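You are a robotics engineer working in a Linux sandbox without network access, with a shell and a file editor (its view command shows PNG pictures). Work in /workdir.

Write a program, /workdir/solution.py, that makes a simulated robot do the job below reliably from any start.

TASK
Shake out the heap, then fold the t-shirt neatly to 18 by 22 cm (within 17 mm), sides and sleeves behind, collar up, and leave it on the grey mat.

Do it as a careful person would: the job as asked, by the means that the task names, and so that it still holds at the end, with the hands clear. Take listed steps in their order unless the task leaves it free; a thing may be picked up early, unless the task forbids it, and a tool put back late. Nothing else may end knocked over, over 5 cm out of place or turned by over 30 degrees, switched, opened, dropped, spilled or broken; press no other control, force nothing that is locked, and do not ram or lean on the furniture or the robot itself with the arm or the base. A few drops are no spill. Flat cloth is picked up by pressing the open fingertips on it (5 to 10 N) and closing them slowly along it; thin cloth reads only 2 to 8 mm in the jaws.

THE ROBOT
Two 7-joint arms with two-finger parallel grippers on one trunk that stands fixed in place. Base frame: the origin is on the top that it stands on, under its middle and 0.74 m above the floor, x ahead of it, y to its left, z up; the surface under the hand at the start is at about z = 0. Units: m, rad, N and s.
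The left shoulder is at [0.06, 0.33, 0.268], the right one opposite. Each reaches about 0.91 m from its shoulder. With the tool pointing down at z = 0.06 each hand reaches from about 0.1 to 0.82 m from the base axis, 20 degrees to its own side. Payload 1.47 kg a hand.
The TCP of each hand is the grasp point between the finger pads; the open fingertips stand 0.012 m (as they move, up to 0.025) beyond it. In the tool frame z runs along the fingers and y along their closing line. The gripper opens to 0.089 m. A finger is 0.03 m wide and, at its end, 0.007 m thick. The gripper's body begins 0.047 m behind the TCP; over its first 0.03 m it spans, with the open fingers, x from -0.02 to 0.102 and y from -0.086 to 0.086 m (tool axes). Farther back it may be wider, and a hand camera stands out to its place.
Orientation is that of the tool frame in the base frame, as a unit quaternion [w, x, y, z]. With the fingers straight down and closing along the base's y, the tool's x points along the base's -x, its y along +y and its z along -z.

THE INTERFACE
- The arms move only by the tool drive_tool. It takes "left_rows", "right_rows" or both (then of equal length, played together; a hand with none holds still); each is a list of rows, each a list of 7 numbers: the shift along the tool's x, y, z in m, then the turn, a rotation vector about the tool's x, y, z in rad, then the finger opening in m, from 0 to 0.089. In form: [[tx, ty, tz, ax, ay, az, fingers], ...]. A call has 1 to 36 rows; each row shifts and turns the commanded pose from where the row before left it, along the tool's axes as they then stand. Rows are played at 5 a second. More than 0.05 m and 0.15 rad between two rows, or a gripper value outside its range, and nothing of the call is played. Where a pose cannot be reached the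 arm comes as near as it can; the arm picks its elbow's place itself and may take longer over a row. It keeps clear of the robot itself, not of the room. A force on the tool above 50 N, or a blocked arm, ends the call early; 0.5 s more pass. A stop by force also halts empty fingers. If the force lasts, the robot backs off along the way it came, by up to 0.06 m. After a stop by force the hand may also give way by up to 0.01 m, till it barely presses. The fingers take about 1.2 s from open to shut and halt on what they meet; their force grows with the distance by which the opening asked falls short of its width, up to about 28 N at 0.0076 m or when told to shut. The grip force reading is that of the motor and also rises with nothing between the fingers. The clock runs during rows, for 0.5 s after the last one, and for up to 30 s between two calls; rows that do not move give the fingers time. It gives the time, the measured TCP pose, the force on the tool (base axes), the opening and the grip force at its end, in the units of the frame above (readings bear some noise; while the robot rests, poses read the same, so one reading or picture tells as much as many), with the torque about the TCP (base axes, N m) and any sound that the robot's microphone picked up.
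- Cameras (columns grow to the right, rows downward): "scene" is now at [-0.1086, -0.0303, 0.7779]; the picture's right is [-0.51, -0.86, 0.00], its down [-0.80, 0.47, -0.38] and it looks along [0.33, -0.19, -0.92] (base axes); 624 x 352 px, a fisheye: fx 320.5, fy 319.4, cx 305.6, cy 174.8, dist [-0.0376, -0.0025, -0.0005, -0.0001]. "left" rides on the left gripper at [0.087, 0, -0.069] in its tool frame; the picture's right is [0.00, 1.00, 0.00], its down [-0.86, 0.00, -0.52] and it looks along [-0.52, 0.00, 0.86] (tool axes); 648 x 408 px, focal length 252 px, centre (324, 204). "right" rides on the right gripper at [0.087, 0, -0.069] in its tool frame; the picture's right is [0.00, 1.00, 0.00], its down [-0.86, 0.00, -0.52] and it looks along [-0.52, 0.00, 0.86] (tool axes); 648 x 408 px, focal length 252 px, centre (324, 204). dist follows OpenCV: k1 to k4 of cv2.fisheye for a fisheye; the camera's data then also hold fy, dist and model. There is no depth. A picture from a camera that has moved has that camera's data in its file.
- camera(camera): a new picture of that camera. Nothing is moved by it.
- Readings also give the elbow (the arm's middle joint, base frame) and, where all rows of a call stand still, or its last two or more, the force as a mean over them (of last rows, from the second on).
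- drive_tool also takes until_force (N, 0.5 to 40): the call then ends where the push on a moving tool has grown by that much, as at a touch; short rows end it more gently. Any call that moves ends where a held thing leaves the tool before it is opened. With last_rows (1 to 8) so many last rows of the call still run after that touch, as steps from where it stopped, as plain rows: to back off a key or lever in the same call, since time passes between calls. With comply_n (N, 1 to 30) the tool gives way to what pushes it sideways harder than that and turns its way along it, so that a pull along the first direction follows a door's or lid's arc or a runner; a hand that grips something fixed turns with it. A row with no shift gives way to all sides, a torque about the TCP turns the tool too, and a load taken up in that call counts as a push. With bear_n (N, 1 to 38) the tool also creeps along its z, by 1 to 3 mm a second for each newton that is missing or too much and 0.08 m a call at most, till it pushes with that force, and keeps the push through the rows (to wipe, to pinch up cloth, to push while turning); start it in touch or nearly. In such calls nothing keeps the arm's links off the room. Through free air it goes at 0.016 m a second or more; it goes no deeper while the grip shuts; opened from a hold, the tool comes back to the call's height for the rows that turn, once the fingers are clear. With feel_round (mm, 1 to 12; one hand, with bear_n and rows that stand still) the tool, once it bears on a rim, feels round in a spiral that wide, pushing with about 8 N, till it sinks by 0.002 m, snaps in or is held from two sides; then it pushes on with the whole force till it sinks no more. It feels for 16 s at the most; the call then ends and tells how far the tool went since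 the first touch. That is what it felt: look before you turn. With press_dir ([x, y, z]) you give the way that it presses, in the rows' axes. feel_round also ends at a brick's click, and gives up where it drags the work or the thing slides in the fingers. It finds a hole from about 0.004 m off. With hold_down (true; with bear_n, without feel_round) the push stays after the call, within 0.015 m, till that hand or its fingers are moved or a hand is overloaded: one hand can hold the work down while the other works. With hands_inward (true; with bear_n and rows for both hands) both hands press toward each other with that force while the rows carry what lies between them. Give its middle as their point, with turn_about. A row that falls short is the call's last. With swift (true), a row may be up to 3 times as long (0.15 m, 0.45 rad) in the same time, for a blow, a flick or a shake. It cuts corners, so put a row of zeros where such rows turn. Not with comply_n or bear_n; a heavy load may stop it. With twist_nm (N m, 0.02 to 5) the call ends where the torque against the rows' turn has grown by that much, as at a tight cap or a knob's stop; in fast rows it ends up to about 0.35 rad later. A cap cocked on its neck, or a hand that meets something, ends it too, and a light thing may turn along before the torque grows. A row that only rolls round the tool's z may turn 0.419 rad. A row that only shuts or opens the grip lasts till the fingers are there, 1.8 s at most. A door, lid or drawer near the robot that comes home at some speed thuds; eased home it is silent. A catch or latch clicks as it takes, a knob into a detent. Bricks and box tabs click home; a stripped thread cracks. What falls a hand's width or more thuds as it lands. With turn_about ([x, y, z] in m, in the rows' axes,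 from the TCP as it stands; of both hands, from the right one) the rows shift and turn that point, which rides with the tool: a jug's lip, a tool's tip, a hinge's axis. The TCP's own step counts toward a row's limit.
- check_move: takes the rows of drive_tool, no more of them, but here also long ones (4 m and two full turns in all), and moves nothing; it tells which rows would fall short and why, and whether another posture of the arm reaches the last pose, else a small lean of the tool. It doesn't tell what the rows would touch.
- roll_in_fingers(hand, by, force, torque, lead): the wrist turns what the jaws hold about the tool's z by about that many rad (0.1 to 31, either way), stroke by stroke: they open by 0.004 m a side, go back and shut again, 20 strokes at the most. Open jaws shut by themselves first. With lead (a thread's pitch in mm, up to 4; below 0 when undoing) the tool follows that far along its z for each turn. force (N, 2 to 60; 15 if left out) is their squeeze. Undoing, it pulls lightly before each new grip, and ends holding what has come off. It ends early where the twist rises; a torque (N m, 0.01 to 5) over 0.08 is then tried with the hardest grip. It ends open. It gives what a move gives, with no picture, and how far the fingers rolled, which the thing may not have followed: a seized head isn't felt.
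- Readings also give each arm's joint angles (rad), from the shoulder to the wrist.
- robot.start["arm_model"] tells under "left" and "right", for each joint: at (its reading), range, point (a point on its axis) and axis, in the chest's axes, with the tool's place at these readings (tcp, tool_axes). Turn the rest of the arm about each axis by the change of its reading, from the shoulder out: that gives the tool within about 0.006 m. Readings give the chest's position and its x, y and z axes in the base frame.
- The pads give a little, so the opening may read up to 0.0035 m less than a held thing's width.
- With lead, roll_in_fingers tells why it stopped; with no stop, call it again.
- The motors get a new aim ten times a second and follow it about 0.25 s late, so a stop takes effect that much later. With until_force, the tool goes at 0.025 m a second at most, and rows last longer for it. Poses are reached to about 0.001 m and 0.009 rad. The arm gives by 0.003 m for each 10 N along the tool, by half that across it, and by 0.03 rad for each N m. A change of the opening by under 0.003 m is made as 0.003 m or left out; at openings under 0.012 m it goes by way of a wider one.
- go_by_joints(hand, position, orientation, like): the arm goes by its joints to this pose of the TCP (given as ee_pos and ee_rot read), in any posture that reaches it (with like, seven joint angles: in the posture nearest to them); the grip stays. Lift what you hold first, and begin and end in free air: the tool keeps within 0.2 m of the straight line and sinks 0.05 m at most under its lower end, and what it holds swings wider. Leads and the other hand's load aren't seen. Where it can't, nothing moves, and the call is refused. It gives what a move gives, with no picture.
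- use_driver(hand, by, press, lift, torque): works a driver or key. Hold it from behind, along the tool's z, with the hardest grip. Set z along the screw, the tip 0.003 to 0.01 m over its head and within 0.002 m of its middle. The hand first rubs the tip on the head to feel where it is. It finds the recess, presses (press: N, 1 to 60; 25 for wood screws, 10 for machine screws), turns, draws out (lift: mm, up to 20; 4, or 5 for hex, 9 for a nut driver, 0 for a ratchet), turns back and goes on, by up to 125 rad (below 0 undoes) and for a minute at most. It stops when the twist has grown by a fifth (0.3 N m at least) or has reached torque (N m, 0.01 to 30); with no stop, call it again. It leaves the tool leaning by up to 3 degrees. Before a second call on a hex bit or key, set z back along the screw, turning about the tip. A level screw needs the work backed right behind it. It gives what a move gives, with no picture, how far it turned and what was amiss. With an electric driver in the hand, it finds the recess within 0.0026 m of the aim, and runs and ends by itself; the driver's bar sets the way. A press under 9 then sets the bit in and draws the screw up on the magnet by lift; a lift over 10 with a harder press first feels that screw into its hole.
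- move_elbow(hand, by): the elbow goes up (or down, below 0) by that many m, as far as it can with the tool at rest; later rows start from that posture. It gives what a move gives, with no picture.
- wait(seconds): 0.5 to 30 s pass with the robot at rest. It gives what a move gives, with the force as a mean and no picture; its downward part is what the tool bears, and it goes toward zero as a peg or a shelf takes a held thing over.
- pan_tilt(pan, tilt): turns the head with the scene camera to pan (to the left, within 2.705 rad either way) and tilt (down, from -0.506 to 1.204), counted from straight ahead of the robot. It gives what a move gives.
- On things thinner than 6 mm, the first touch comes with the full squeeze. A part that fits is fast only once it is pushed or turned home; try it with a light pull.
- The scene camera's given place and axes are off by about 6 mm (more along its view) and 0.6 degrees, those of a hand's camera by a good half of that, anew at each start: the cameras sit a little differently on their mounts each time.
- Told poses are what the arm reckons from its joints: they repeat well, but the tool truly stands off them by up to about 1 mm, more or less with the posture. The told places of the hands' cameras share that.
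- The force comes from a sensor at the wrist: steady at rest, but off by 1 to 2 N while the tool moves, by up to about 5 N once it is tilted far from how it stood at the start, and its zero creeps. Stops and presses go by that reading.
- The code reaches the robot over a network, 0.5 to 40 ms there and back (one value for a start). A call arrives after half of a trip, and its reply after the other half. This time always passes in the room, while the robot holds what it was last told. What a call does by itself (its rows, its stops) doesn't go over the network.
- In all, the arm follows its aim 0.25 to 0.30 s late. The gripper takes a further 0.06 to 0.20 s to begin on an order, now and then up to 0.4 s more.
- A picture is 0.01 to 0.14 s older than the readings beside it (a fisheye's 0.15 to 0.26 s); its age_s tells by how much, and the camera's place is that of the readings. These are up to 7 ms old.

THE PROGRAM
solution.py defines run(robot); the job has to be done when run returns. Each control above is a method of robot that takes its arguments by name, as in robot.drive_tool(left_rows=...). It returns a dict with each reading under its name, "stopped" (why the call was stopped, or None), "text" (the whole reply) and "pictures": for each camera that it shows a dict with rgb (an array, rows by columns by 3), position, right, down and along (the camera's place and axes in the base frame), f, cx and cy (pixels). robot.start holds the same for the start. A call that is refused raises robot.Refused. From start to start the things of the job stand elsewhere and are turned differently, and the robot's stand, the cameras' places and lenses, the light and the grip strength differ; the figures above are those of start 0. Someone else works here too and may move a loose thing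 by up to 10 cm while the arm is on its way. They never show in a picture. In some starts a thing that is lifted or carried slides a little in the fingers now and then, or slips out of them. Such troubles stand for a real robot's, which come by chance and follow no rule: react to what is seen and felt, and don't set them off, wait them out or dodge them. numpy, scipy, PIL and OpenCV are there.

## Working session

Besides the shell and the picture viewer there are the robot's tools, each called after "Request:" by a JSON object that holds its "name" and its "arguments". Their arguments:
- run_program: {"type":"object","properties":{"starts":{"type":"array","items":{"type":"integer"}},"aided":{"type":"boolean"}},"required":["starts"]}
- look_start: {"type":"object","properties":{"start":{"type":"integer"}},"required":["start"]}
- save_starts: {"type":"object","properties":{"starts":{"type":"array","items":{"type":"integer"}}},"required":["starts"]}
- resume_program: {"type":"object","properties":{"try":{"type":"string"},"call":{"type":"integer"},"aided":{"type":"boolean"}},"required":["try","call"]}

Start 0 reads:
time: 0.0
left_ee_pos: [0.3839, 0.4617, 0.3257]
left_ee_rot: [0.0, -0.001, 1.0, 0.0]
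left_ft_force: [0.0, 0.0, 0.0]
left_wrist_torque: [0.0, 0.0, 0.0]
left_opening: 0.0889
left_grasp_force: 0.1
left_joint angles: [-0.888, -0.485, 0.393, 2.18, 0.182, 1.415, 2.576]
left_elbow: [0.0161, 0.2449, 0.55]
right_ee_pos: [0.4585, 0.0616, 0.2404]
right_ee_rot: [0.0, -0.001, 1.0, 0.0]
right_ft_force: [0.0, 0.0, 0.0]
right_wrist_torque: [0.0, 0.0, 0.0]
right_opening: 0.0889
right_grasp_force: 0.1
right_joint angles: [0.705, 0.291, 0.084, 1.635, -0.026, 1.215, -2.349]
right_elbow: [0.16, -0.24, 0.5341]
chest position: [0.0, -0.0001, 0.268]
chest axes: [[1.0, 0.0004, 0.0], [-0.0004, 1.0, 0.0], [0.0, 0.0, 1.0]]
head pan, tilt: [-0.534, 1.18]
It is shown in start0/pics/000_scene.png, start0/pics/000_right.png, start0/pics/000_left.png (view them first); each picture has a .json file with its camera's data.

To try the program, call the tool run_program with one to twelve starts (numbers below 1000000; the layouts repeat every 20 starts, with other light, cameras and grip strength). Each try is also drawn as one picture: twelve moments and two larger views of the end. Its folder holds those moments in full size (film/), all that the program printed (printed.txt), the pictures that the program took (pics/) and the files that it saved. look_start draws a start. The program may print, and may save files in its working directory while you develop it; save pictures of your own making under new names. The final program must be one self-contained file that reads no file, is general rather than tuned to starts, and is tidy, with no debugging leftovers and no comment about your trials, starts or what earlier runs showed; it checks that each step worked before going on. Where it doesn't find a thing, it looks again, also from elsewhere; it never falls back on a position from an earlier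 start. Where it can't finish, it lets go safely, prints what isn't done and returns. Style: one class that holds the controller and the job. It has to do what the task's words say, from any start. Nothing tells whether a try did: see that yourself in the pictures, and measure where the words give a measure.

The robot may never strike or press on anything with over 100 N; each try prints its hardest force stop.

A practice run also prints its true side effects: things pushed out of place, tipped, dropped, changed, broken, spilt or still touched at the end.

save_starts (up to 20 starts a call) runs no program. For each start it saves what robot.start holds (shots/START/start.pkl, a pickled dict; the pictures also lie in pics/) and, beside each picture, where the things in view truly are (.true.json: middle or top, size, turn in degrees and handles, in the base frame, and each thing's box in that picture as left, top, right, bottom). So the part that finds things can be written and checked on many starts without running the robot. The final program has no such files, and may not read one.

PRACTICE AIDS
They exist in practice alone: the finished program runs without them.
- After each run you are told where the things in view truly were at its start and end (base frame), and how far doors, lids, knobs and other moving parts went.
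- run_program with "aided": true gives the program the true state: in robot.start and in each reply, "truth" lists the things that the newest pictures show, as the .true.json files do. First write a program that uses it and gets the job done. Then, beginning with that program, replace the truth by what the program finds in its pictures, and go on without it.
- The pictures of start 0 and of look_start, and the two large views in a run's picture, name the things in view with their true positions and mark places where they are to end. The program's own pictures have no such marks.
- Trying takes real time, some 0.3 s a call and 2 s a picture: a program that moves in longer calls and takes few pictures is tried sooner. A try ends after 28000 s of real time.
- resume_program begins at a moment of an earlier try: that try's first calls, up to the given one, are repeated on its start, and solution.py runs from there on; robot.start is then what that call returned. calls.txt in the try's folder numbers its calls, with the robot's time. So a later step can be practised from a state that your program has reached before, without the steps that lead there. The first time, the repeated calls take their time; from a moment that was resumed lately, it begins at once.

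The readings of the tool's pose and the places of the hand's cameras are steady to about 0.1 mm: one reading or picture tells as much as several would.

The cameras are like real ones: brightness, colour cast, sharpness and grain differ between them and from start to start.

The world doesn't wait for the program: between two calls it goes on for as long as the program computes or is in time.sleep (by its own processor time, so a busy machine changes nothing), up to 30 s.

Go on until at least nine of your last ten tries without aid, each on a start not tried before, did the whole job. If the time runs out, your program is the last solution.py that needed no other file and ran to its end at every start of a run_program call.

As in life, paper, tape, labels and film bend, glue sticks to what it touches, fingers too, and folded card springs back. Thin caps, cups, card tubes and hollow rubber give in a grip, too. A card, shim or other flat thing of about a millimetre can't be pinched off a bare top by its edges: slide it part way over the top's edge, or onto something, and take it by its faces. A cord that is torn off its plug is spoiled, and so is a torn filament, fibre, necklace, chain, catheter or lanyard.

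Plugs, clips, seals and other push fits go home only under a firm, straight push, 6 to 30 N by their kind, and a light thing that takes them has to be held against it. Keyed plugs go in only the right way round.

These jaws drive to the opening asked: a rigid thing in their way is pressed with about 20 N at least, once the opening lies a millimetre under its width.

```bash
cd /workdir; ls -laR . | head -50; cat start0/pics/*.json; nproc; free -g; python3 -V; pip list 2>/dev/null
```

```text
.:
total 16
drwxr-xr-x  4 agent agent 4096 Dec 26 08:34 .
drwxr-xr-x 22 root  root  4096 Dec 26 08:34 ..
drwxr-xr-x  2 agent agent 4096 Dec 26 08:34 pics
drwxr-xr-x  3 agent agent 4096 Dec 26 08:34 start0

./pics:
total 8
drwxr-xr-x 2 agent agent 4096 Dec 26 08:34 .
drwxr-xr-x 4 agent agent 4096 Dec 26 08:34 ..

./start0:
total 12
drwxr-xr-x 3 agent agent 4096 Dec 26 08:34 .
drwxr-xr-x 4 agent agent 4096 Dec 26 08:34 ..
drwxr-xr-x 2 agent agent 4096 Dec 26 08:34 pics

./start0/pics:
total 936
drwxr-xr-x 2 agent agent   4096 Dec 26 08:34 .
drwxr-xr-x 3 agent agent   4096 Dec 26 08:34 ..
-rw-r--r-- 1 agent agent    194 Jan  1  1970 000_left.json
-rw-r--r-- 1 agent agent 317201 Jan  1  1970 000_left.png
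-rw-r--r-- 1 agent agent    195 Jan  1  1970 000_right.json
-rw-r--r-- 1 agent agent 280076 Jan  1  1970 000_right.png
-rw-r--r-- 1 agent agent    280 Jan  1  1970 000_scene.json
-rw-r--r-- 1 agent agent 335136 Jan  1  1970 000_scene.png
{"position": [0.2988, 0.4625, 0.395], "right": [-0.0035, 1.0, 0.0021], "down": [0.8563, 0.0019, 0.5165], "along": [0.5165, 0.0036, -0.8563], "f": 251.7, "cx": 324.0, "cy": 204.0, "age_s": 0.015}{"position": [0.3722, 0.0615, 0.3095], "right": [-0.0038, 1.0, 0.0029], "down": [0.8564, 0.0017, 0.5163], "along": [0.5163, 0.0043, -0.8564], "f": 251.7, "cx": 324.0, "cy": 204.0, "age_s": 0.036}{"position": [-0.1086, -0.0303, 0.7779], "right": [-0.5085, -0.8611, 0.0], "down": [-0.7962, 0.4702, -0.3807], "along": [0.3278, -0.1936, -0.9247], "f": 320.5, "cx": 305.6, "cy": 174.8, "fy": 319.4, "dist": [-0.0376, -0.0025, -0.0005, -0.0001], "model": "fisheye", "age_s": 0.199}2
               total        used        free      shared  buff/cache   available
Mem:               3           0           3           0           0           3
Swap:              0           0           0
Python 3.13.15
```

View /workdir/start0/pics/000_scene.png

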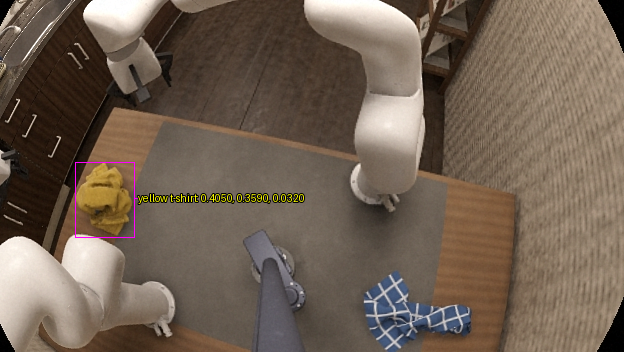

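View /workdir/start0/pics/000_right.png

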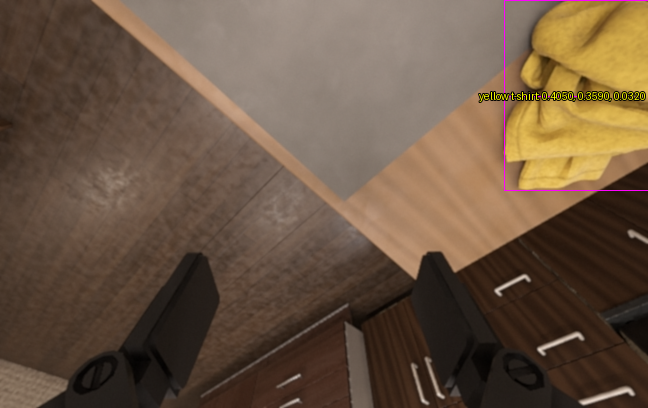

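View /workdir/start0/pics/000_left.png

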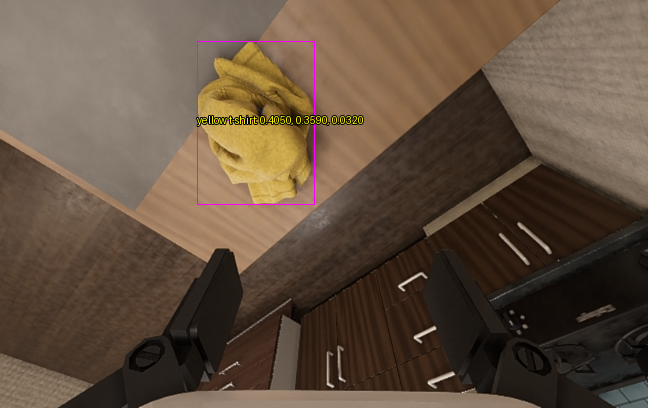

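Request:
{"name": "save_starts", "arguments": {"starts": [0,1,2,3,4,5,6,7,8,9,10,11,12,13,14,15,16,17,18,19]}}

```text
shots/0: start.pkl, pics/000_scene.true.json, pics/000_right.true.json, pics/000_left.true.json
shots/1: start.pkl, pics/000_scene.true.json, pics/000_right.true.json, pics/000_left.true.json
shots/2: start.pkl, pics/000_scene.true.json, pics/000_right.true.json, pics/000_left.true.json
shots/3: start.pkl, pics/000_scene.true.json, pics/000_right.true.json, pics/000_left.true.json
shots/4: start.pkl, pics/000_scene.true.json, pics/000_right.true.json, pics/000_left.true.json
shots/5: start.pkl, pics/000_scene.true.json, pics/000_right.true.json, pics/000_left.true.json
shots/6: start.pkl, pics/000_scene.true.json, pics/000_right.true.json, pics/000_left.true.json
shots/7: start.pkl, pics/000_scene.true.json, pics/000_right.true.json, pics/000_left.true.json
shots/8: start.pkl, pics/000_scene.true.json, pics/000_right.true.json, pics/000_left.true.json
shots/9: start.pkl, pics/000_scene.true.json, pics/000_right.true.json, pics/000_left.true.json
shots/10: start.pkl, pics/000_scene.true.json, pics/000_right.true.json, pics/000_left.true.json
shots/11: start.pkl, pics/000_scene.true.json, pics/000_right.true.json, pics/000_left.true.json
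shots/12: start.pkl, pics/000_scene.true.json, pics/000_right.true.json, pics/000_left.true.json
shots/13: start.pkl, pics/000_scene.true.json, pics/000_right.true.json, pics/000_left.true.json
shots/14: start.pkl, pics/000_scene.true.json, pics/000_right.true.json, pics/000_left.true.json
shots/15: start.pkl, pics/000_scene.true.json, pics/000_right.true.json, pics/000_left.true.json
shots/16: start.pkl, pics/000_scene.true.json, pics/000_right.true.json, pics/000_left.true.json
shots/17: start.pkl, pics/000_scene.true.json, pics/000_right.true.json, pics/000_left.true.json
shots/18: start.pkl, pics/000_scene.true.json, pics/000_right.true.json, pics/000_left.true.json
shots/19: start.pkl, pics/000_scene.true.json, pics/000_right.true.json, pics/000_left.true.json
```

Request:
{"name": "look_start", "arguments": {"start": 1}}

```text
time: 0.0
left_ee_pos: [0.4619, -0.0216, 0.3121]
left_ee_rot: [-0.001, 0.002, 1.0, 0.001]
left_ft_force: [0.0, 0.0, 0.0]
left_wrist_torque: [0.0, 0.0, 0.0]
left_opening: 0.0888
left_grasp_force: 0.0
left_joint angles: [0.494, 0.197, 0.255, 1.562, -0.051, 1.389, -2.391]
left_elbow: [0.148, 0.267, 0.5451]
right_ee_pos: [0.2816, -0.434, 0.2334]
right_ee_rot: [0.0, 0.001, 1.0, 0.001]
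right_ft_force: [0.0, 0.0, 0.0]
right_wrist_torque: [0.0, 0.0, 0.0]
right_opening: 0.0888
right_grasp_force: 0.0
right_joint angles: [-0.895, -0.894, 0.358, 2.683, 0.286, 1.33, 2.409]
right_elbow: [-0.0491, -0.164, 0.49]
chest position: [0.0001, 0.0002, 0.2681]
chest axes: [[1.0, -0.0004, 0.0], [0.0004, 1.0, 0.0], [0.0, 0.0, 1.0]]
head pan, tilt: [-0.014, 1.201]
pictures: runs/002_start1/pics/000_scene.png, runs/002_start1/pics/000_right.png, runs/002_start1/pics/000_left.png
```

```bash
cd /workdir; for i in 0 1 2 3; do cat shots/$i/pics/000_scene.true.json; echo; done; python3 -c "
import pickle,numpy as np
np.set_printoptions(precision=4,suppress=True)
d=pickle.load(open('shots/0/start.pkl','rb'))
for k,v in d.items():
    if k=='pictures':
        for c,p in v.items(): print(c,{a:(b if a!='rgb' else b.shape) for a,b in p.items()})
    else: print(k,repr(v))
"
python3 -c "
import cv2,numpy as np
for k in range(2):
    ims=[cv2.imread(f'shots/{i}/pics/000_scene.png') for i in range(k*10,k*10+10)]
    for i,im in enumerate(ims): cv2.putText(im,str(k*10+i),(5,25),0,1,(0,255,0),2)
    ims+= [ims[0]*0]*2
    cv2.imwrite(f'pics/m{k}.png',np.vstack([np.hstack(ims[j*3:j*3+3]) for j in range(4)]))
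import scipy; print(cv2.__version__,scipy.__version__,np.__version__)
"; which gcc g++ cc clang; python3 -c "import numba"; python3 -c "import torch"; python3 -c "import matplotlib"; python3 -c "import mujoco"
```

```text
{"time_s": 0.0, "things": [{"name": "yellow t-shirt", "centre": [0.405, 0.359, 0.032], "corners": [[0.499, 0.413, 0.002], [0.283, 0.359, 0.004], [0.305, 0.307, 0.004], [0.529, 0.328, 0.009]], "top_z": 0.112, "own_corners": [[0.363, 0.291, 0.001], [0.399, 0.355, 0.001], [0.514, 0.34, 0.001], [0.311, 0.359, 0.001]], "lies_open": 0.2, "neck": [0.473, 0.413, 0.005], "box": [75, 162, 134, 237]}]}
{"time_s": 0.0, "things": [{"name": "grey mat", "top": [0.195, 0.02, 0.0], "size": [0.86, 0.54], "yaw": -90.0}, {"name": "yellow t-shirt", "centre": [0.336, -0.485, 0.032], "corners": [[0.272, -0.574, 0.002], [0.446, -0.435, 0.004], [0.404, -0.396, 0.004], [0.21, -0.508, 0.009]], "top_z": 0.112, "own_corners": [[0.345, -0.406, 0.001], [0.339, -0.479, 0.001], [0.228, -0.513, 0.001], [0.421, -0.446, 0.001]], "lies_open": 0.2, "neck": [0.295, -0.563, 0.005], "box": [430, 100, 484, 162]}]}
{"time_s": 0.0, "things": [{"name": "grey mat", "top": [0.131, -0.018, 0.0], "size": [0.86, 0.54], "yaw": 45.0}, {"name": "yellow t-shirt", "centre": [0.364, 0.407, 0.032], "corners": [[0.47, 0.435, 0.002], [0.247, 0.437, 0.004], [0.255, 0.381, 0.004], [0.476, 0.345, 0.009]], "top_z": 0.112, "own_corners": [[0.307, 0.352, 0.001], [0.358, 0.404, 0.001], [0.465, 0.36, 0.001], [0.274, 0.43, 0.001]], "lies_open": 0.21, "neck": [0.444, 0.441, 0.005], "box": [70, 161, 125, 228]}]}
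{"time_s": 0.0, "things": [{"name": "grey mat", "top": [0.145, -0.13, 0.0], "size": [0.86, 0.54], "yaw": -90.0}, {"name": "yellow t-shirt", "centre": [0.197, -0.62, 0.032], "corners": [[0.174, -0.723, 0.002], [0.285, -0.537, 0.004], [0.234, -0.513, 0.004], [0.085, -0.682, 0.009]], "top_z": 0.112, "own_corners": [[0.181, -0.542, 0.001], [0.198, -0.613, 0.001], [0.103, -0.68, 0.001], [0.265, -0.556, 0.001]], "lies_open": 0.21, "neck": [0.183, -0.706, 0.005], "box": [513, 183, 526, 227]}]}
stopped None
text 'time: 0.0\nleft_ee_pos: [0.3839, 0.4617, 0.3257]\nleft_ee_rot: [0.0, -0.001, 1.0, 0.0]\nleft_ft_force: [0.0, 0.0, 0.0]\nleft_wrist_torque: [0.0, 0.0, 0.0]\nleft_opening: 0.0889\nleft_grasp_force: 0.1\nleft_joint angles: [-0.888, -0.485, 0.393, 2.18, 0.182, 1.415, 2.576]\nleft_elbow: [0.0161, 0.2449, 0.55]\nright_ee_pos: [0.4585, 0.0616, 0.2404]\nright_ee_rot: [0.0, -0.001, 1.0, 0.0]\nright_ft_force: [0.0, 0.0, 0.0]\nright_wrist_torque: [0.0, 0.0, 0.0]\nright_opening: 0.0889\nright_grasp_force: 0.1\nright_joint angles: [0.705, 0.291, 0.084, 1.635, -0.026, 1.215, -2.349]\nright_elbow: [0.16, -0.24, 0.5341]\nchest position: [0.0, -0.0001, 0.268]\nchest axes: [[1.0, 0.0004, 0.0], [-0.0004, 1.0, 0.0], [0.0, 0.0, 1.0]]\nhead pan, tilt: [-0.534, 1.18]'
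time 0.0
left_ee_pos [0.3839, 0.4617, 0.3257]
left_ee_rot [0.0, -0.001, 1.0, 0.0]
left_ft_force [0.0, 0.0, 0.0]
left_wrist_torque [0.0, 0.0, 0.0]
left_opening 0.0889
left_grasp_force 0.1
left_joint angles [-0.888, -0.485, 0.393, 2.18, 0.182, 1.415, 2.576]
left_elbow [0.0161, 0.2449, 0.55]
right_ee_pos [0.4585, 0.0616, 0.2404]
right_ee_rot [0.0, -0.001, 1.0, 0.0]
right_ft_force [0.0, 0.0, 0.0]
right_wrist_torque [0.0, 0.0, 0.0]
right_opening 0.0889
right_grasp_force 0.1
right_joint angles [0.705, 0.291, 0.084, 1.635, -0.026, 1.215, -2.349]
right_elbow [0.16, -0.24, 0.5341]
chest position [0.0, -0.0001, 0.268]
chest axes [[1.0, 0.0004, 0.0], [-0.0004, 1.0, 0.0], [0.0, 0.0, 1.0]]
head pan, tilt [-0.534, 1.18]
scene {'position': array([-0.1086, -0.0303,  0.7779]), 'right': array([-0.5085, -0.8611,  0.    ]), 'down': array([-0.7962,  0.4702, -0.3807]), 'along': array([ 0.3278, -0.1936, -0.9247]), 'f': 320.5, 'cx': 305.6, 'cy': 174.8, 'fy': 319.4, 'dist': array([-0.0376, -0.0025, -0.0005, -0.0001]), 'model': 'fisheye', 'age_s': 0.199, 'rgb': (352, 624, 3)}
right {'position': array([0.3722, 0.0615, 0.3095]), 'right': array([-0.0038,  1.    ,  0.0029]), 'down': array([0.8564, 0.0017, 0.5163]), 'along': array([ 0.5163,  0.0043, -0.8564]), 'f': 251.7, 'cx': 324.0, 'cy': 204.0, 'age_s': 0.036, 'rgb': (408, 648, 3)}
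left {'position': array([0.2988, 0.4625, 0.395 ]), 'right': array([-0.0035,  1.    ,  0.0021]), 'down': array([0.8563, 0.0019, 0.5165]), 'along': array([ 0.5165,  0.0036, -0.8563]), 'f': 251.7, 'cx': 324.0, 'cy': 204.0, 'age_s': 0.015, 'rgb': (408, 648, 3)}
arm_model {'left': {'at': [-0.8882, -0.48433, 0.39183, 2.18079, 0.18117, 1.41529, 2.57663], 'range': [[-3.05433, 3.05433], [-2.02458, 2.05949], [-3.05433, 3.05433], [-0.05236, 3.15905], [-3.05433, 3.05433], [-1.65806, 3.10669], [-3.05433, 3.05433]], 'point': [[0.06, 0.33, 0.0], [0.06, 0.33, 0.0], [-0.0261, 0.2241, 0.2593], [0.0166, 0.2448, 0.2819], [0.3196, 0.4207, 0.3045], [0.3196, 0.4207, 0.3045], [0.3839, 0.4615, 0.2075]], 'axis': [[0.0, 0.0, -1.0], [-0.7759, 0.6308, 0.0], [0.2938, 0.3613, -0.885], [-0.5039, 0.8453, 0.1779], [-0.8341, -0.5297, 0.1541], [-0.5361, 0.8442, -0.0002], [-0.0007, -0.0002, 1.0]], 'slides': [False, False, False, False, False, False, False], 'tcp': [0.384, 0.4615, 0.0577], 'tool_axes': [[-1.0, -0.0009, -0.0007], [-0.0009, 1.0, 0.0002], [0.0007, 0.0002, -1.0]]}, 'right': {'at': [0.70511, 0.29182, 0.08308, 1.6352, -0.02548, 1.21475, -2.34904], 'range': [[-3.05433, 3.05433], [-2.02458, 2.05949], [-3.05433, 3.05433], [-0.05236, 3.15905], [-3.05433, 3.05433], [-1.65806, 3.10669], [-3.05433, 3.05433]], 'point': [[0.06, -0.33, 0.0], [0.06, -0.33, 0.0], [0.1242, -0.2754, 0.2806], [0.1595, -0.2396, 0.2656], [0.405, 0.0072, 0.2191], [0.405, 0.0072, 0.2191], [0.4584, 0.0614, 0.1222]], 'axis': [[0.0, 0.0, 1.0], [-0.6481, 0.7616, 0.0], [0.2191, 0.1865, 0.9577], [-0.7064, 0.7074, 0.0239], [0.6575, 0.6684, -0.3478], [-0.7129, 0.7013, 0.0], [0.0007, 0.0007, -1.0]], 'slides': [False, False, False, False, False, False, False], 'tcp': [0.4585, 0.0615, -0.0276], 'tool_axes': [[-1.0, -0.0011, -0.0007], [-0.0011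, 1.0, 0.0007], [0.0007, 0.0007, -1.0]]}}
4.12.0 1.16.1 2.3.5which: no gcc in (/usr/local/sbin:/usr/local/bin:/usr/sbin:/usr/bin:/sbin:/bin)
which: no g++ in (/usr/local/sbin:/usr/local/bin:/usr/sbin:/usr/bin:/sbin:/bin)
which: no cc in (/usr/local/sbin:/usr/local/bin:/usr/sbin:/usr/bin:/sbin:/bin)
which: no clang in (/usr/local/sbin:/usr/local/bin:/usr/sbin:/usr/bin:/sbin:/bin)
Traceback (most recent call last):
  File "<string>", line 1, in <module>
    import numba
ModuleNotFoundError: No module named 'numba'
Traceback (most recent call last):
  File "<string>", line 1, in <module>
    import torch
ModuleNotFoundError: No module named 'torch'
Traceback (most recent call last):
  File "<string>", line 1, in <module>
    import matplotlib
ModuleNotFoundError: No module named 'matplotlib'
```

View /workdir/pics/m0.png

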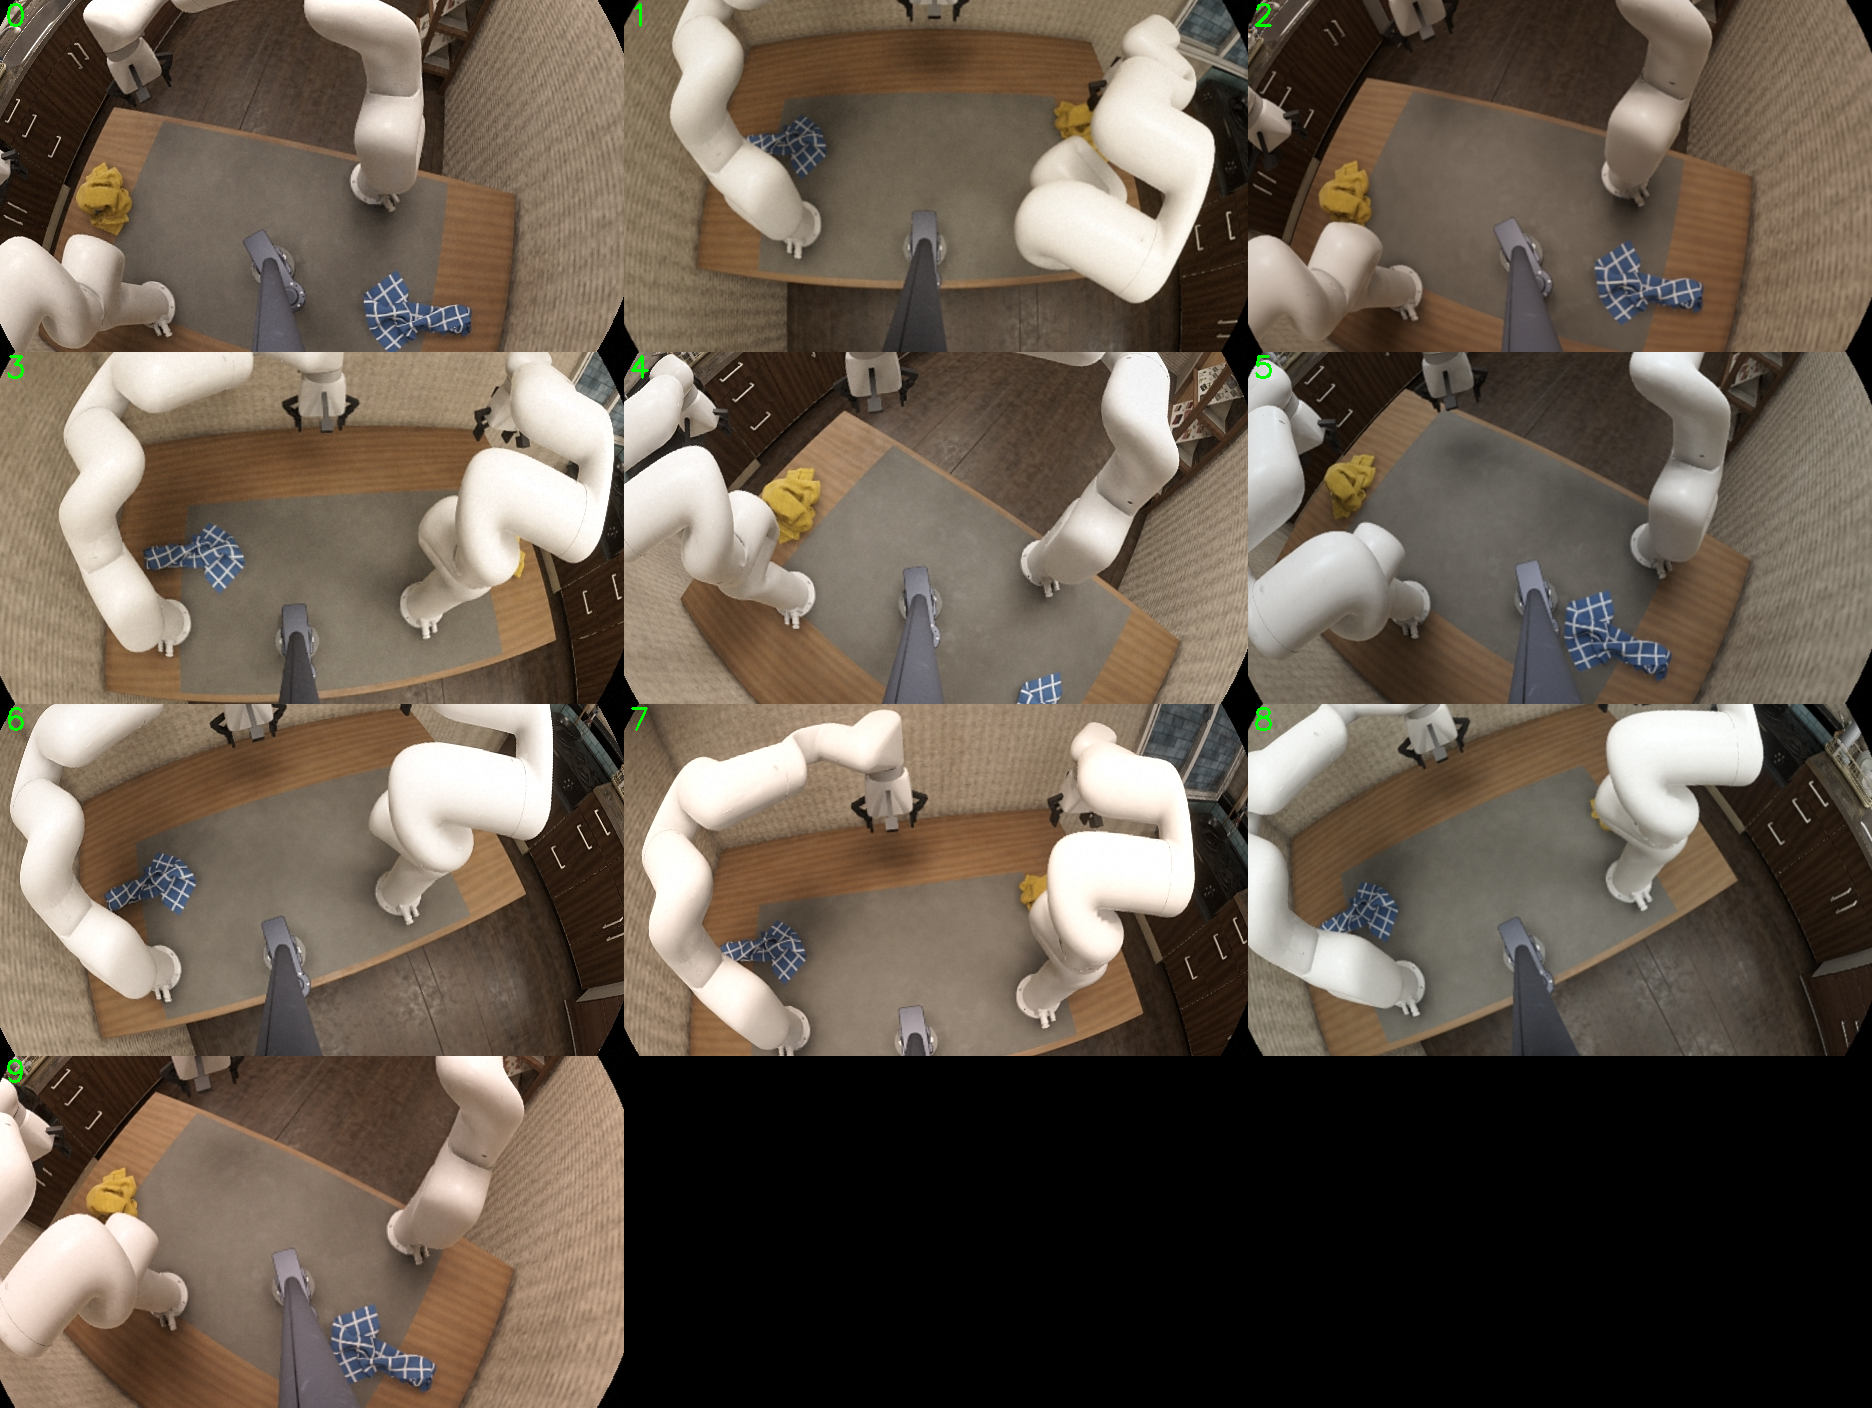

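View /workdir/pics/m1.png

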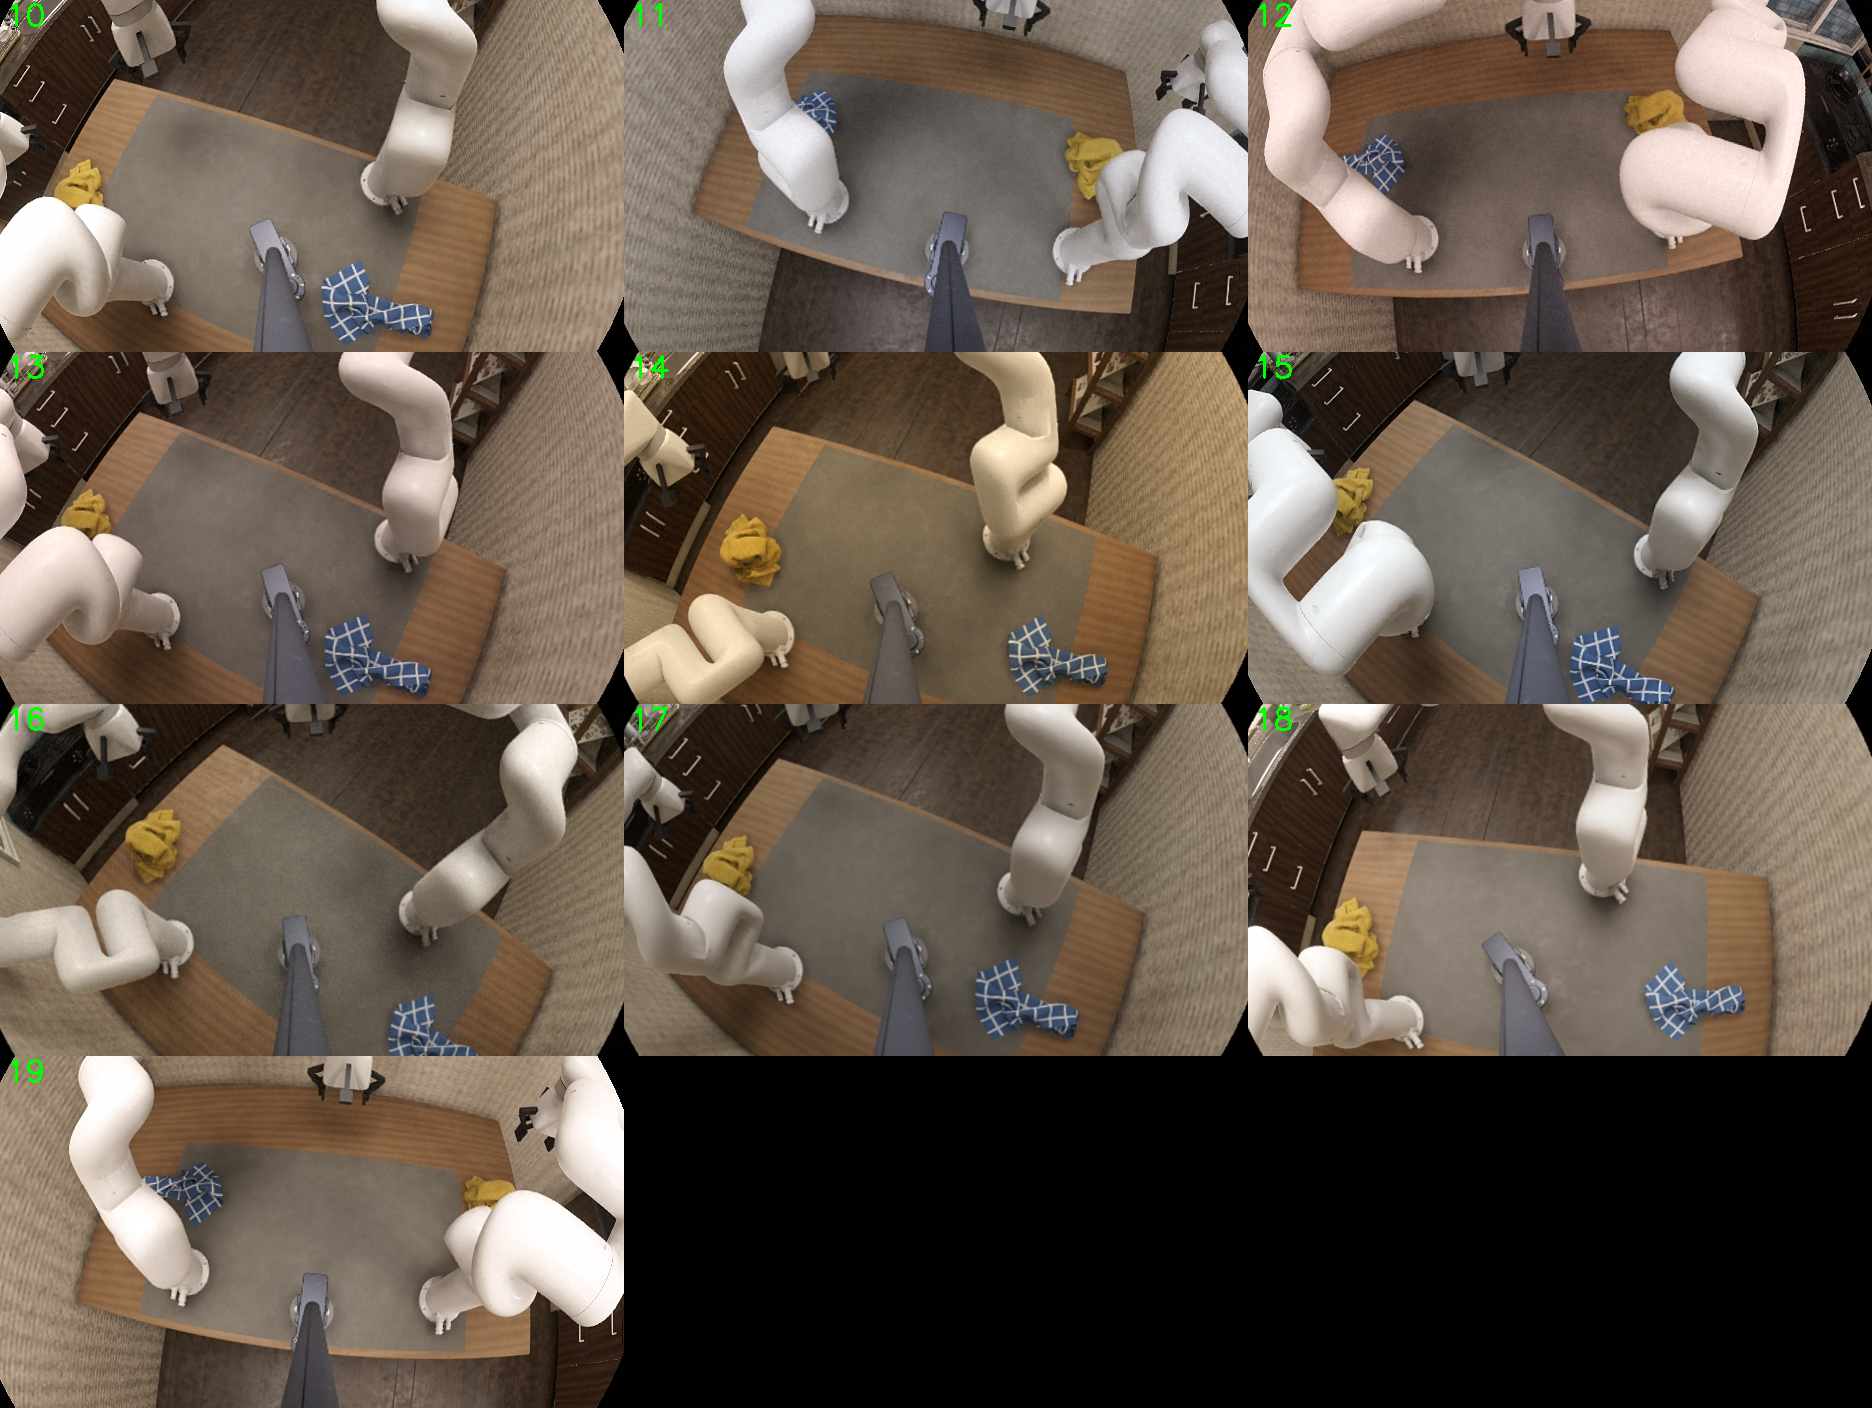

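```bash
cd /workdir; python3 -c "import mujoco; print(mujoco.__version__)"; python3 - <<'E'
import importlib.metadata as m
print(sorted((d.metadata['Name'],d.version) for d in m.distributions()))
E
mkdir -p dev; cat > dev/geo.py <<'E'
import numpy as np, cv2, json, pickle
def project(pic,P):
    d=np.asarray(P,float)-np.asarray(pic['position'])
    x=d@np.asarray(pic['right']);y=d@np.asarray(pic['down']);z=d@np.asarray(pic['along'])
    if pic.get('model')=='fisheye':
        r=np.hypot(x,y)+1e-12;th=np.arctan2(r,z);k=pic['dist'];t2=th*th
        td=th*(1+t2*(k[0]+t2*(k[1]+t2*(k[2]+t2*k[3]))))
        u=pic['cx']+pic['f']*td*x/r;v=pic['cy']+pic['fy']*td*y/r
        u=np.where(th<1.4,u,-1e4)
    else:
        zz=np.where(z>1e-3,z,1e-6);u=pic['cx']+pic['f']*x/zz;v=pic['cy']+pic['f']*y/zz
    return np.stack([u,v],-1)
def top(pic,x0=-.4,x1=.8,y0=-.8,y1=.8,res=.003,z=0):
    xs=np.arange(x1,x0,-res);ys=np.arange(y1,y0,-res)
    X,Y=np.meshgrid(xs,ys,indexing='ij')
    uv=project(pic,np.stack([X,Y,X*0+z],-1)).astype(np.float32)
    return cv2.remap(pic['rgb'],uv[...,0],uv[...,1],cv2.INTER_LINEAR)
def load(png):
    p=json.load(open(png[:-4]+'.json'));p['rgb']=cv2.imread(png)[...,::-1].copy();return p
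E
cat > dev/maps.py <<'E'
from geo import *
ims=[]
for i in range(20):
    d=pickle.load(open(f'../shots/{i}/start.pkl','rb'))
    res=.004
    im=top(d['pictures']['scene'],res=res)[...,::-1].copy()
    px=lambda p:(int((.8-p[1])/res),int((.8-p[0])/res))
    T={}
    for c in ['scene','left','right']:
        for t in json.load(open(f'../shots/{i}/pics/000_{c}.true.json'))['things']: T[t['name']]=t
    s=T.get('yellow t-shirt');m=T.get('grey mat')
    print(i,s and (s['centre'],s['top_z'],s['lies_open']),m and (m['top'],m['size'],m['yaw']),list(T),d['left_ee_pos'],d['right_ee_pos'],d['pictures']['scene']['position'])
    if s: cv2.circle(im,px(s['centre']),5,(0,0,255),-1)
    for x in np.arange(-.4,.8,.2): cv2.line(im,px((x,.8)),px((x,-.8)),(80,80,80),1)
    for y in np.arange(-.8,.8,.2): cv2.line(im,px((-.4,y)),px((.8,y)),(80,80,80),1)
    if m:
        a=np.radians(m['yaw']);R=np.array([[np.cos(a),-np.sin(a)],[np.sin(a),np.cos(a)]])
        q=[px(np.array(m['top'][:2])+R@(np.array(m['size'])*k/2)) for k in [(1,1),(1,-1),(-1,-1),(-1,1)]]
        cv2.polylines(im,[np.array(q)],True,(0,255,0))
    cv2.putText(im,str(i),(5,25),0,1,(0,255,0),2);ims.append(im)
cv2.imwrite('../pics/top.png',np.vstack([np.hstack(ims[j*4:j*4+4]) for j in range(5)]))
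E
cd dev; python3 maps.py
```

```text
3.10.0
[('PyOpenGL', '3.1.10'), ('absl-py', '2.2.2'), ('etils', '1.12.0'), ('fsspec', '2024.12.0'), ('glfw', '2.10.0'), ('importlib_resources', '6.4.4'), ('mujoco', '3.10.0'), ('numpy', '2.3.5'), ('opencv-python-headless', '4.12.0.88'), ('pillow', '12.3.0'), ('scipy', '1.16.1'), ('typing_extensions', '4.15.0'), ('zipp', '3.21.0')]
0 ([0.405, 0.359, 0.032], 0.112, 0.2) None ['yellow t-shirt'] [0.3839, 0.4617, 0.3257] [0.4585, 0.0616, 0.2404] [-0.1086 -0.0303  0.7779]
1 ([0.336, -0.485, 0.032], 0.112, 0.2) ([0.195, 0.02, 0.0], [0.86, 0.54], -90.0) ['grey mat', 'yellow t-shirt'] [0.4619, -0.0216, 0.3121] [0.2816, -0.434, 0.2334] [-0.102  -0.0008  0.7767]
2 ([0.364, 0.407, 0.032], 0.112, 0.21) ([0.131, -0.018, 0.0], [0.86, 0.54], 45.0) ['grey mat', 'yellow t-shirt'] [0.4129, 0.3906, 0.2956] [0.4622, -0.0236, 0.317] [-0.1085 -0.0267  0.7767]
3 ([0.197, -0.62, 0.032], 0.112, 0.21) ([0.145, -0.13, 0.0], [0.86, 0.54], -90.0) ['grey mat', 'yellow t-shirt'] [0.4542, -0.0885, 0.254] [0.3807, -0.5151, 0.302] [-0.0937 -0.0048  0.7836]
4 ([0.323, 0.336, 0.032], 0.112, 0.21) ([-0.011, -0.088, 0.0], [0.86, 0.54], 45.0) ['grey mat', 'yellow t-shirt'] [0.4248, 0.4798, 0.2676] [0.3904, 0.0316, 0.291] [-0.1024 -0.0074  0.7767]
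5 ([0.478, 0.517, 0.032], 0.112, 0.2) ([0.202, 0.053, 0.0], [0.86, 0.54], 45.0) ['grey mat', 'yellow t-shirt'] [0.3565, 0.4015, 0.3271] [0.4565, 0.076, 0.2464] [-0.1038 -0.0144  0.7767]
6 ([0.308, -0.606, 0.032], 0.112, 0.2) ([0.195, -0.08, 0.0], [0.86, 0.54], -90.0) ['grey mat', 'yellow t-shirt'] [0.4562, -0.078, 0.2714] [0.3727, -0.4696, 0.34] [-0.1052 -0.019   0.7768]
7 ([0.333, -0.463, 0.032], 0.112, 0.21) ([0.195, 0.02, 0.0], [0.86, 0.54], -90.0) ['grey mat', 'yellow t-shirt'] [0.4626, -0.0136, 0.2727] [0.4259, -0.4707, 0.2665] [-0.0839 -0.0118  0.7946]
8 ([0.24, -0.442, 0.032], 0.112, 0.2) ([0.195, 0.02, 0.0], [0.86, 0.54], -90.0) ['grey mat', 'yellow t-shirt'] [0.4628, -0.0088, 0.2623] [0.4133, -0.4632, 0.2882] [-0.1078 -0.0253  0.7767]
9 ([0.37, 0.47, 0.032], 0.112, 0.21) ([0.131, 0.053, 0.0], [0.86, 0.54], 45.0) ['grey mat', 'yellow t-shirt'] [0.342, 0.4574, 0.3397] [0.3871, 0.06, 0.3316] [-0.1082 -0.0143  0.7738]
10 ([0.383, 0.498, 0.032], 0.112, 0.2) ([0.131, 0.053, 0.0], [0.86, 0.54], 45.0) ['grey mat', 'yellow t-shirt'] [0.3697, 0.4557, 0.3044] [0.3861, 0.0653, 0.3323] [-0.1072 -0.0242  0.7767]
11 ([0.312, -0.377, 0.032], 0.112, 0.21) ([0.195, 0.12, 0.0], [0.86, 0.54], -90.0) ['grey mat', 'yellow t-shirt'] [0.4621, -0.0279, 0.3053] [0.4114, -0.4911, 0.2848] [-0.1033  0.0127  0.7767]
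12 ([0.339, -0.371, 0.032], 0.112, 0.2) ([0.195, 0.12, 0.0], [0.86, 0.54], -90.0) ['grey mat', 'yellow t-shirt'] [0.3885, -0.049, 0.2847] [0.3316, -0.4213, 0.2531] [-0.1023 -0.0055  0.7767]
13 ([0.404, 0.534, 0.032], 0.112, 0.2) ([0.131, 0.053, 0.0], [0.86, 0.54], 45.0) ['grey mat', 'yellow t-shirt'] [0.3773, 0.4362, 0.3366] [0.4816, 0.0934, 0.2464] [-0.1053 -0.0193  0.7767]
14 ([0.303, 0.33, 0.032], 0.112, 0.2) ([0.06, -0.088, 0.0], [0.86, 0.54], 45.0) ['grey mat', 'yellow t-shirt'] [0.3708, 0.3212, 0.3066] [0.5714, -0.0168, 0.245] [-0.1072 -0.0241  0.7767]
15 ([0.416, 0.545, 0.032], 0.112, 0.2) ([0.131, 0.053, 0.0], [0.86, 0.54], 45.0) ['grey mat', 'yellow t-shirt'] [0.2887, 0.4435, 0.3212] [0.4622, 0.0244, 0.2981] [-0.1031 -0.0119  0.7767]
16 ([0.359, 0.391, 0.032], 0.112, 0.21) ([0.06, -0.088, 0.0], [0.86, 0.54], 45.0) ['grey mat', 'yellow t-shirt'] [0.3845, 0.3085, 0.3398] [0.4549, -0.086, 0.2801] [-0.1024 -0.0074  0.7767]
17 ([0.391, 0.45, 0.032], 0.112, 0.2) ([0.131, -0.018, 0.0], [0.86, 0.54], 45.0) ['grey mat', 'yellow t-shirt'] [0.4653, 0.4762, 0.2453] [0.4616, 0.0306, 0.3348] [-0.1051 -0.0189  0.7767]
18 ([0.335, 0.353, 0.032], 0.111, 0.2) ([-0.011, -0.088, 0.0], [0.86, 0.54], 45.0) ['grey mat', 'yellow t-shirt'] [0.426, 0.4788, 0.311] [0.4625, 0.0143, 0.2746] [-0.1135 -0.0354  0.7757]
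19 ([0.349, -0.516, 0.032], 0.111, 0.21) ([0.195, 0.02, 0.0], [0.86, 0.54], -90.0) ['grey mat', 'yellow t-shirt'] [0.4626, -0.0212, 0.246] [0.3575, -0.4607, 0.3398] [-0.1024  0.0068  0.7767]
```

View /workdir/pics/top.png

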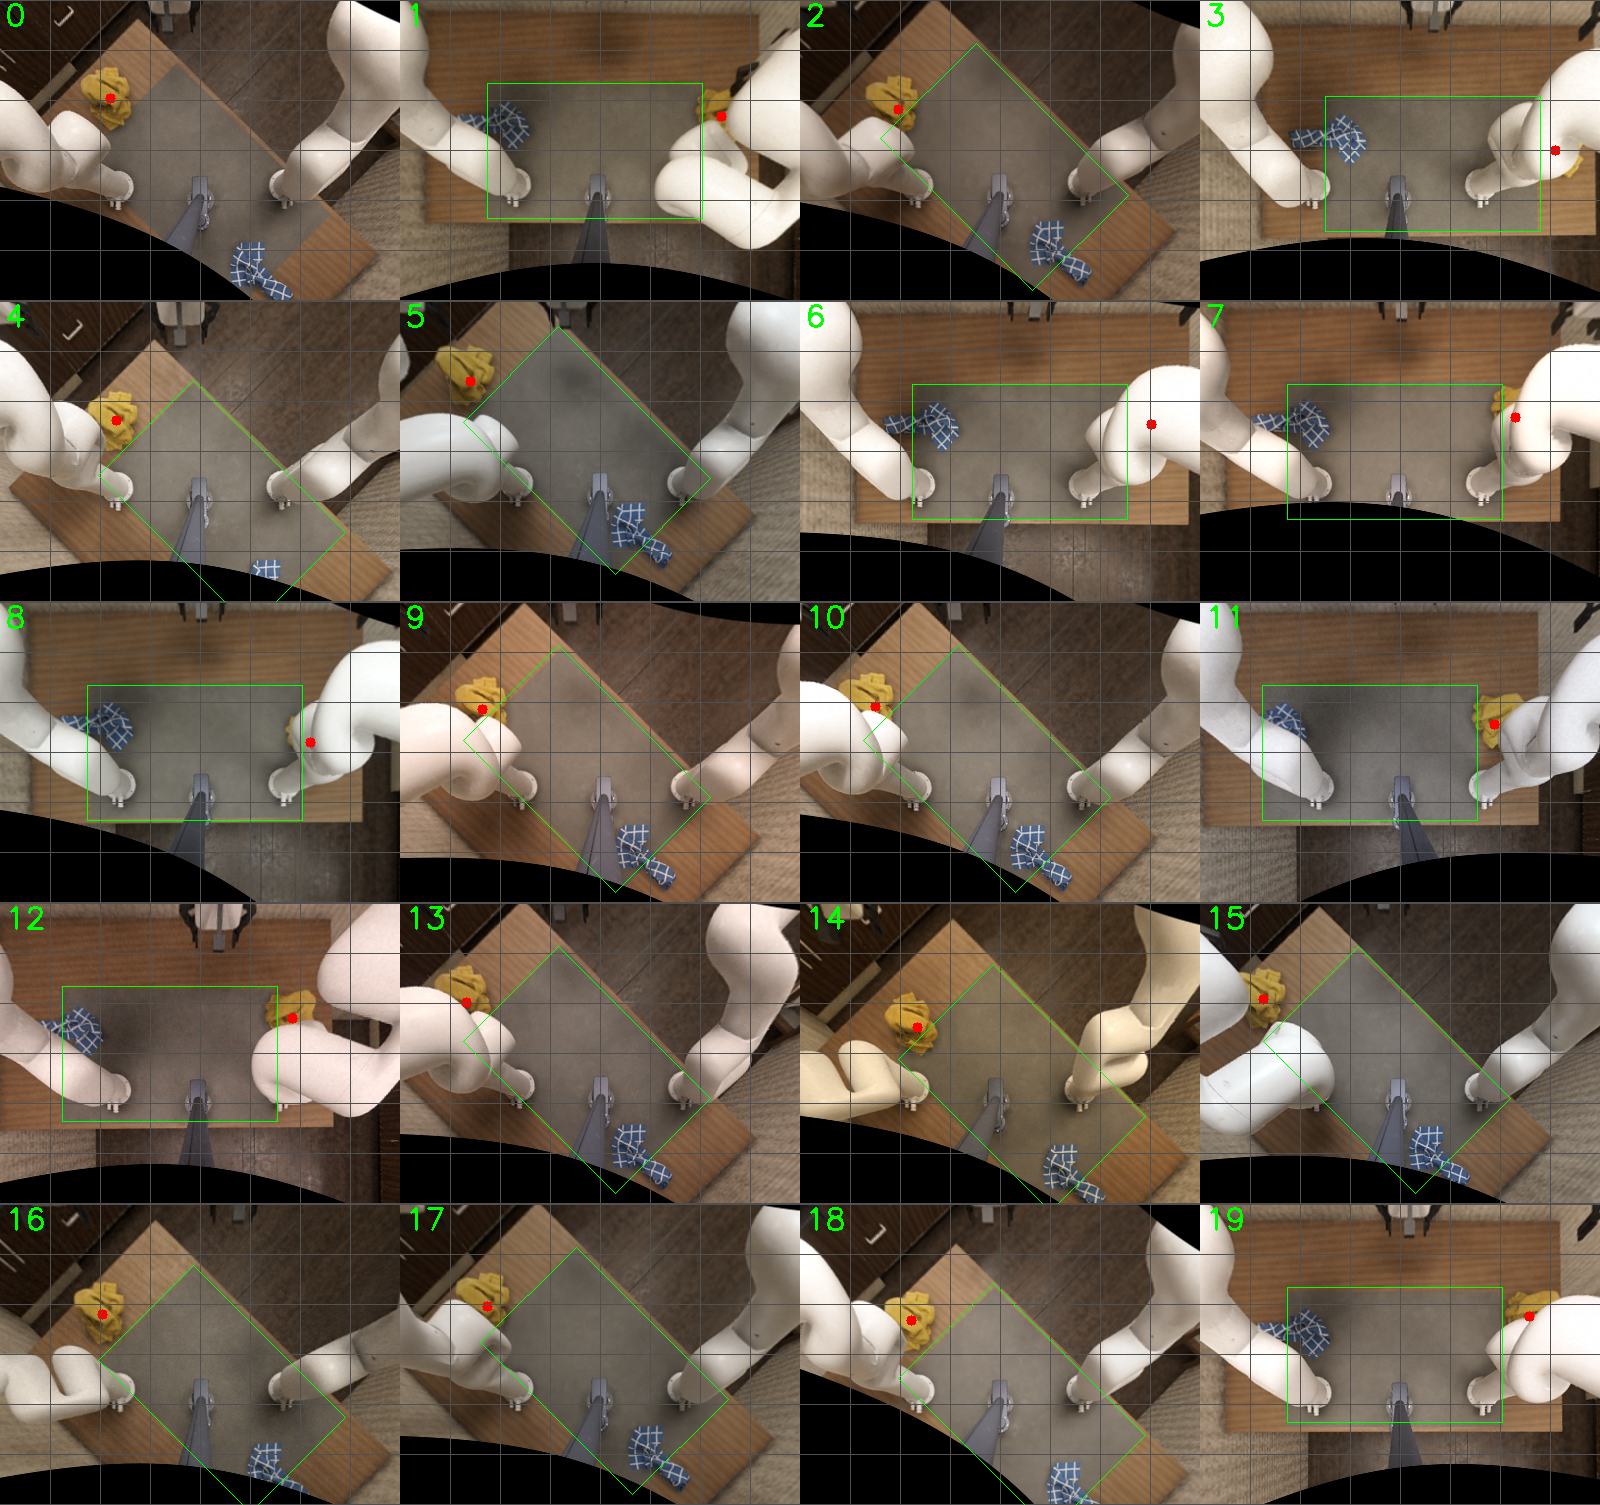

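```bash
cd /workdir; python3 -c "
import cv2,numpy as np,json
ims=[]
for i in range(20):
  for c in ['left','right']:
    T=[t for t in json.load(open(f'shots/{i}/pics/000_{c}.true.json'))['things'] if 'shirt' in t['name']]
    if T:
        b=T[0]['box']
        if b[1]>2 and b[0]>2 and b[2]<645:
            im=cv2.imread(f'shots/{i}/pics/000_{c}.png');im=cv2.copyMakeBorder(im,120,120,120,120,0)
            x,y=(b[0]+b[2])//2+120,(b[1]+b[3])//2+120
            im=cv2.resize(im[y-120:y+120,x-120:x+120],None,fx=2,fy=2,interpolation=cv2.INTER_CUBIC);cv2.putText(im,str(i)+c,(5,25),0,1,(0,255,0),2);ims.append(im)
print(len(ims));ims=(ims+[ims[0]*0]*12)[:12]
cv2.imwrite('pics/heap.png',np.vstack([np.hstack(ims[j*4:j*4+4]) for j in range(3)]))
"
```

```text
Traceback (most recent call last):
  File "<string>", line 8, in <module>
    b=T[0]['box']
      ~~~~^^^^^^^
KeyError: 'box'
```

View /workdir/pics/heap.png

```text
The path /workdir/pics/heap.png does not exist. Please provide a valid path.
```

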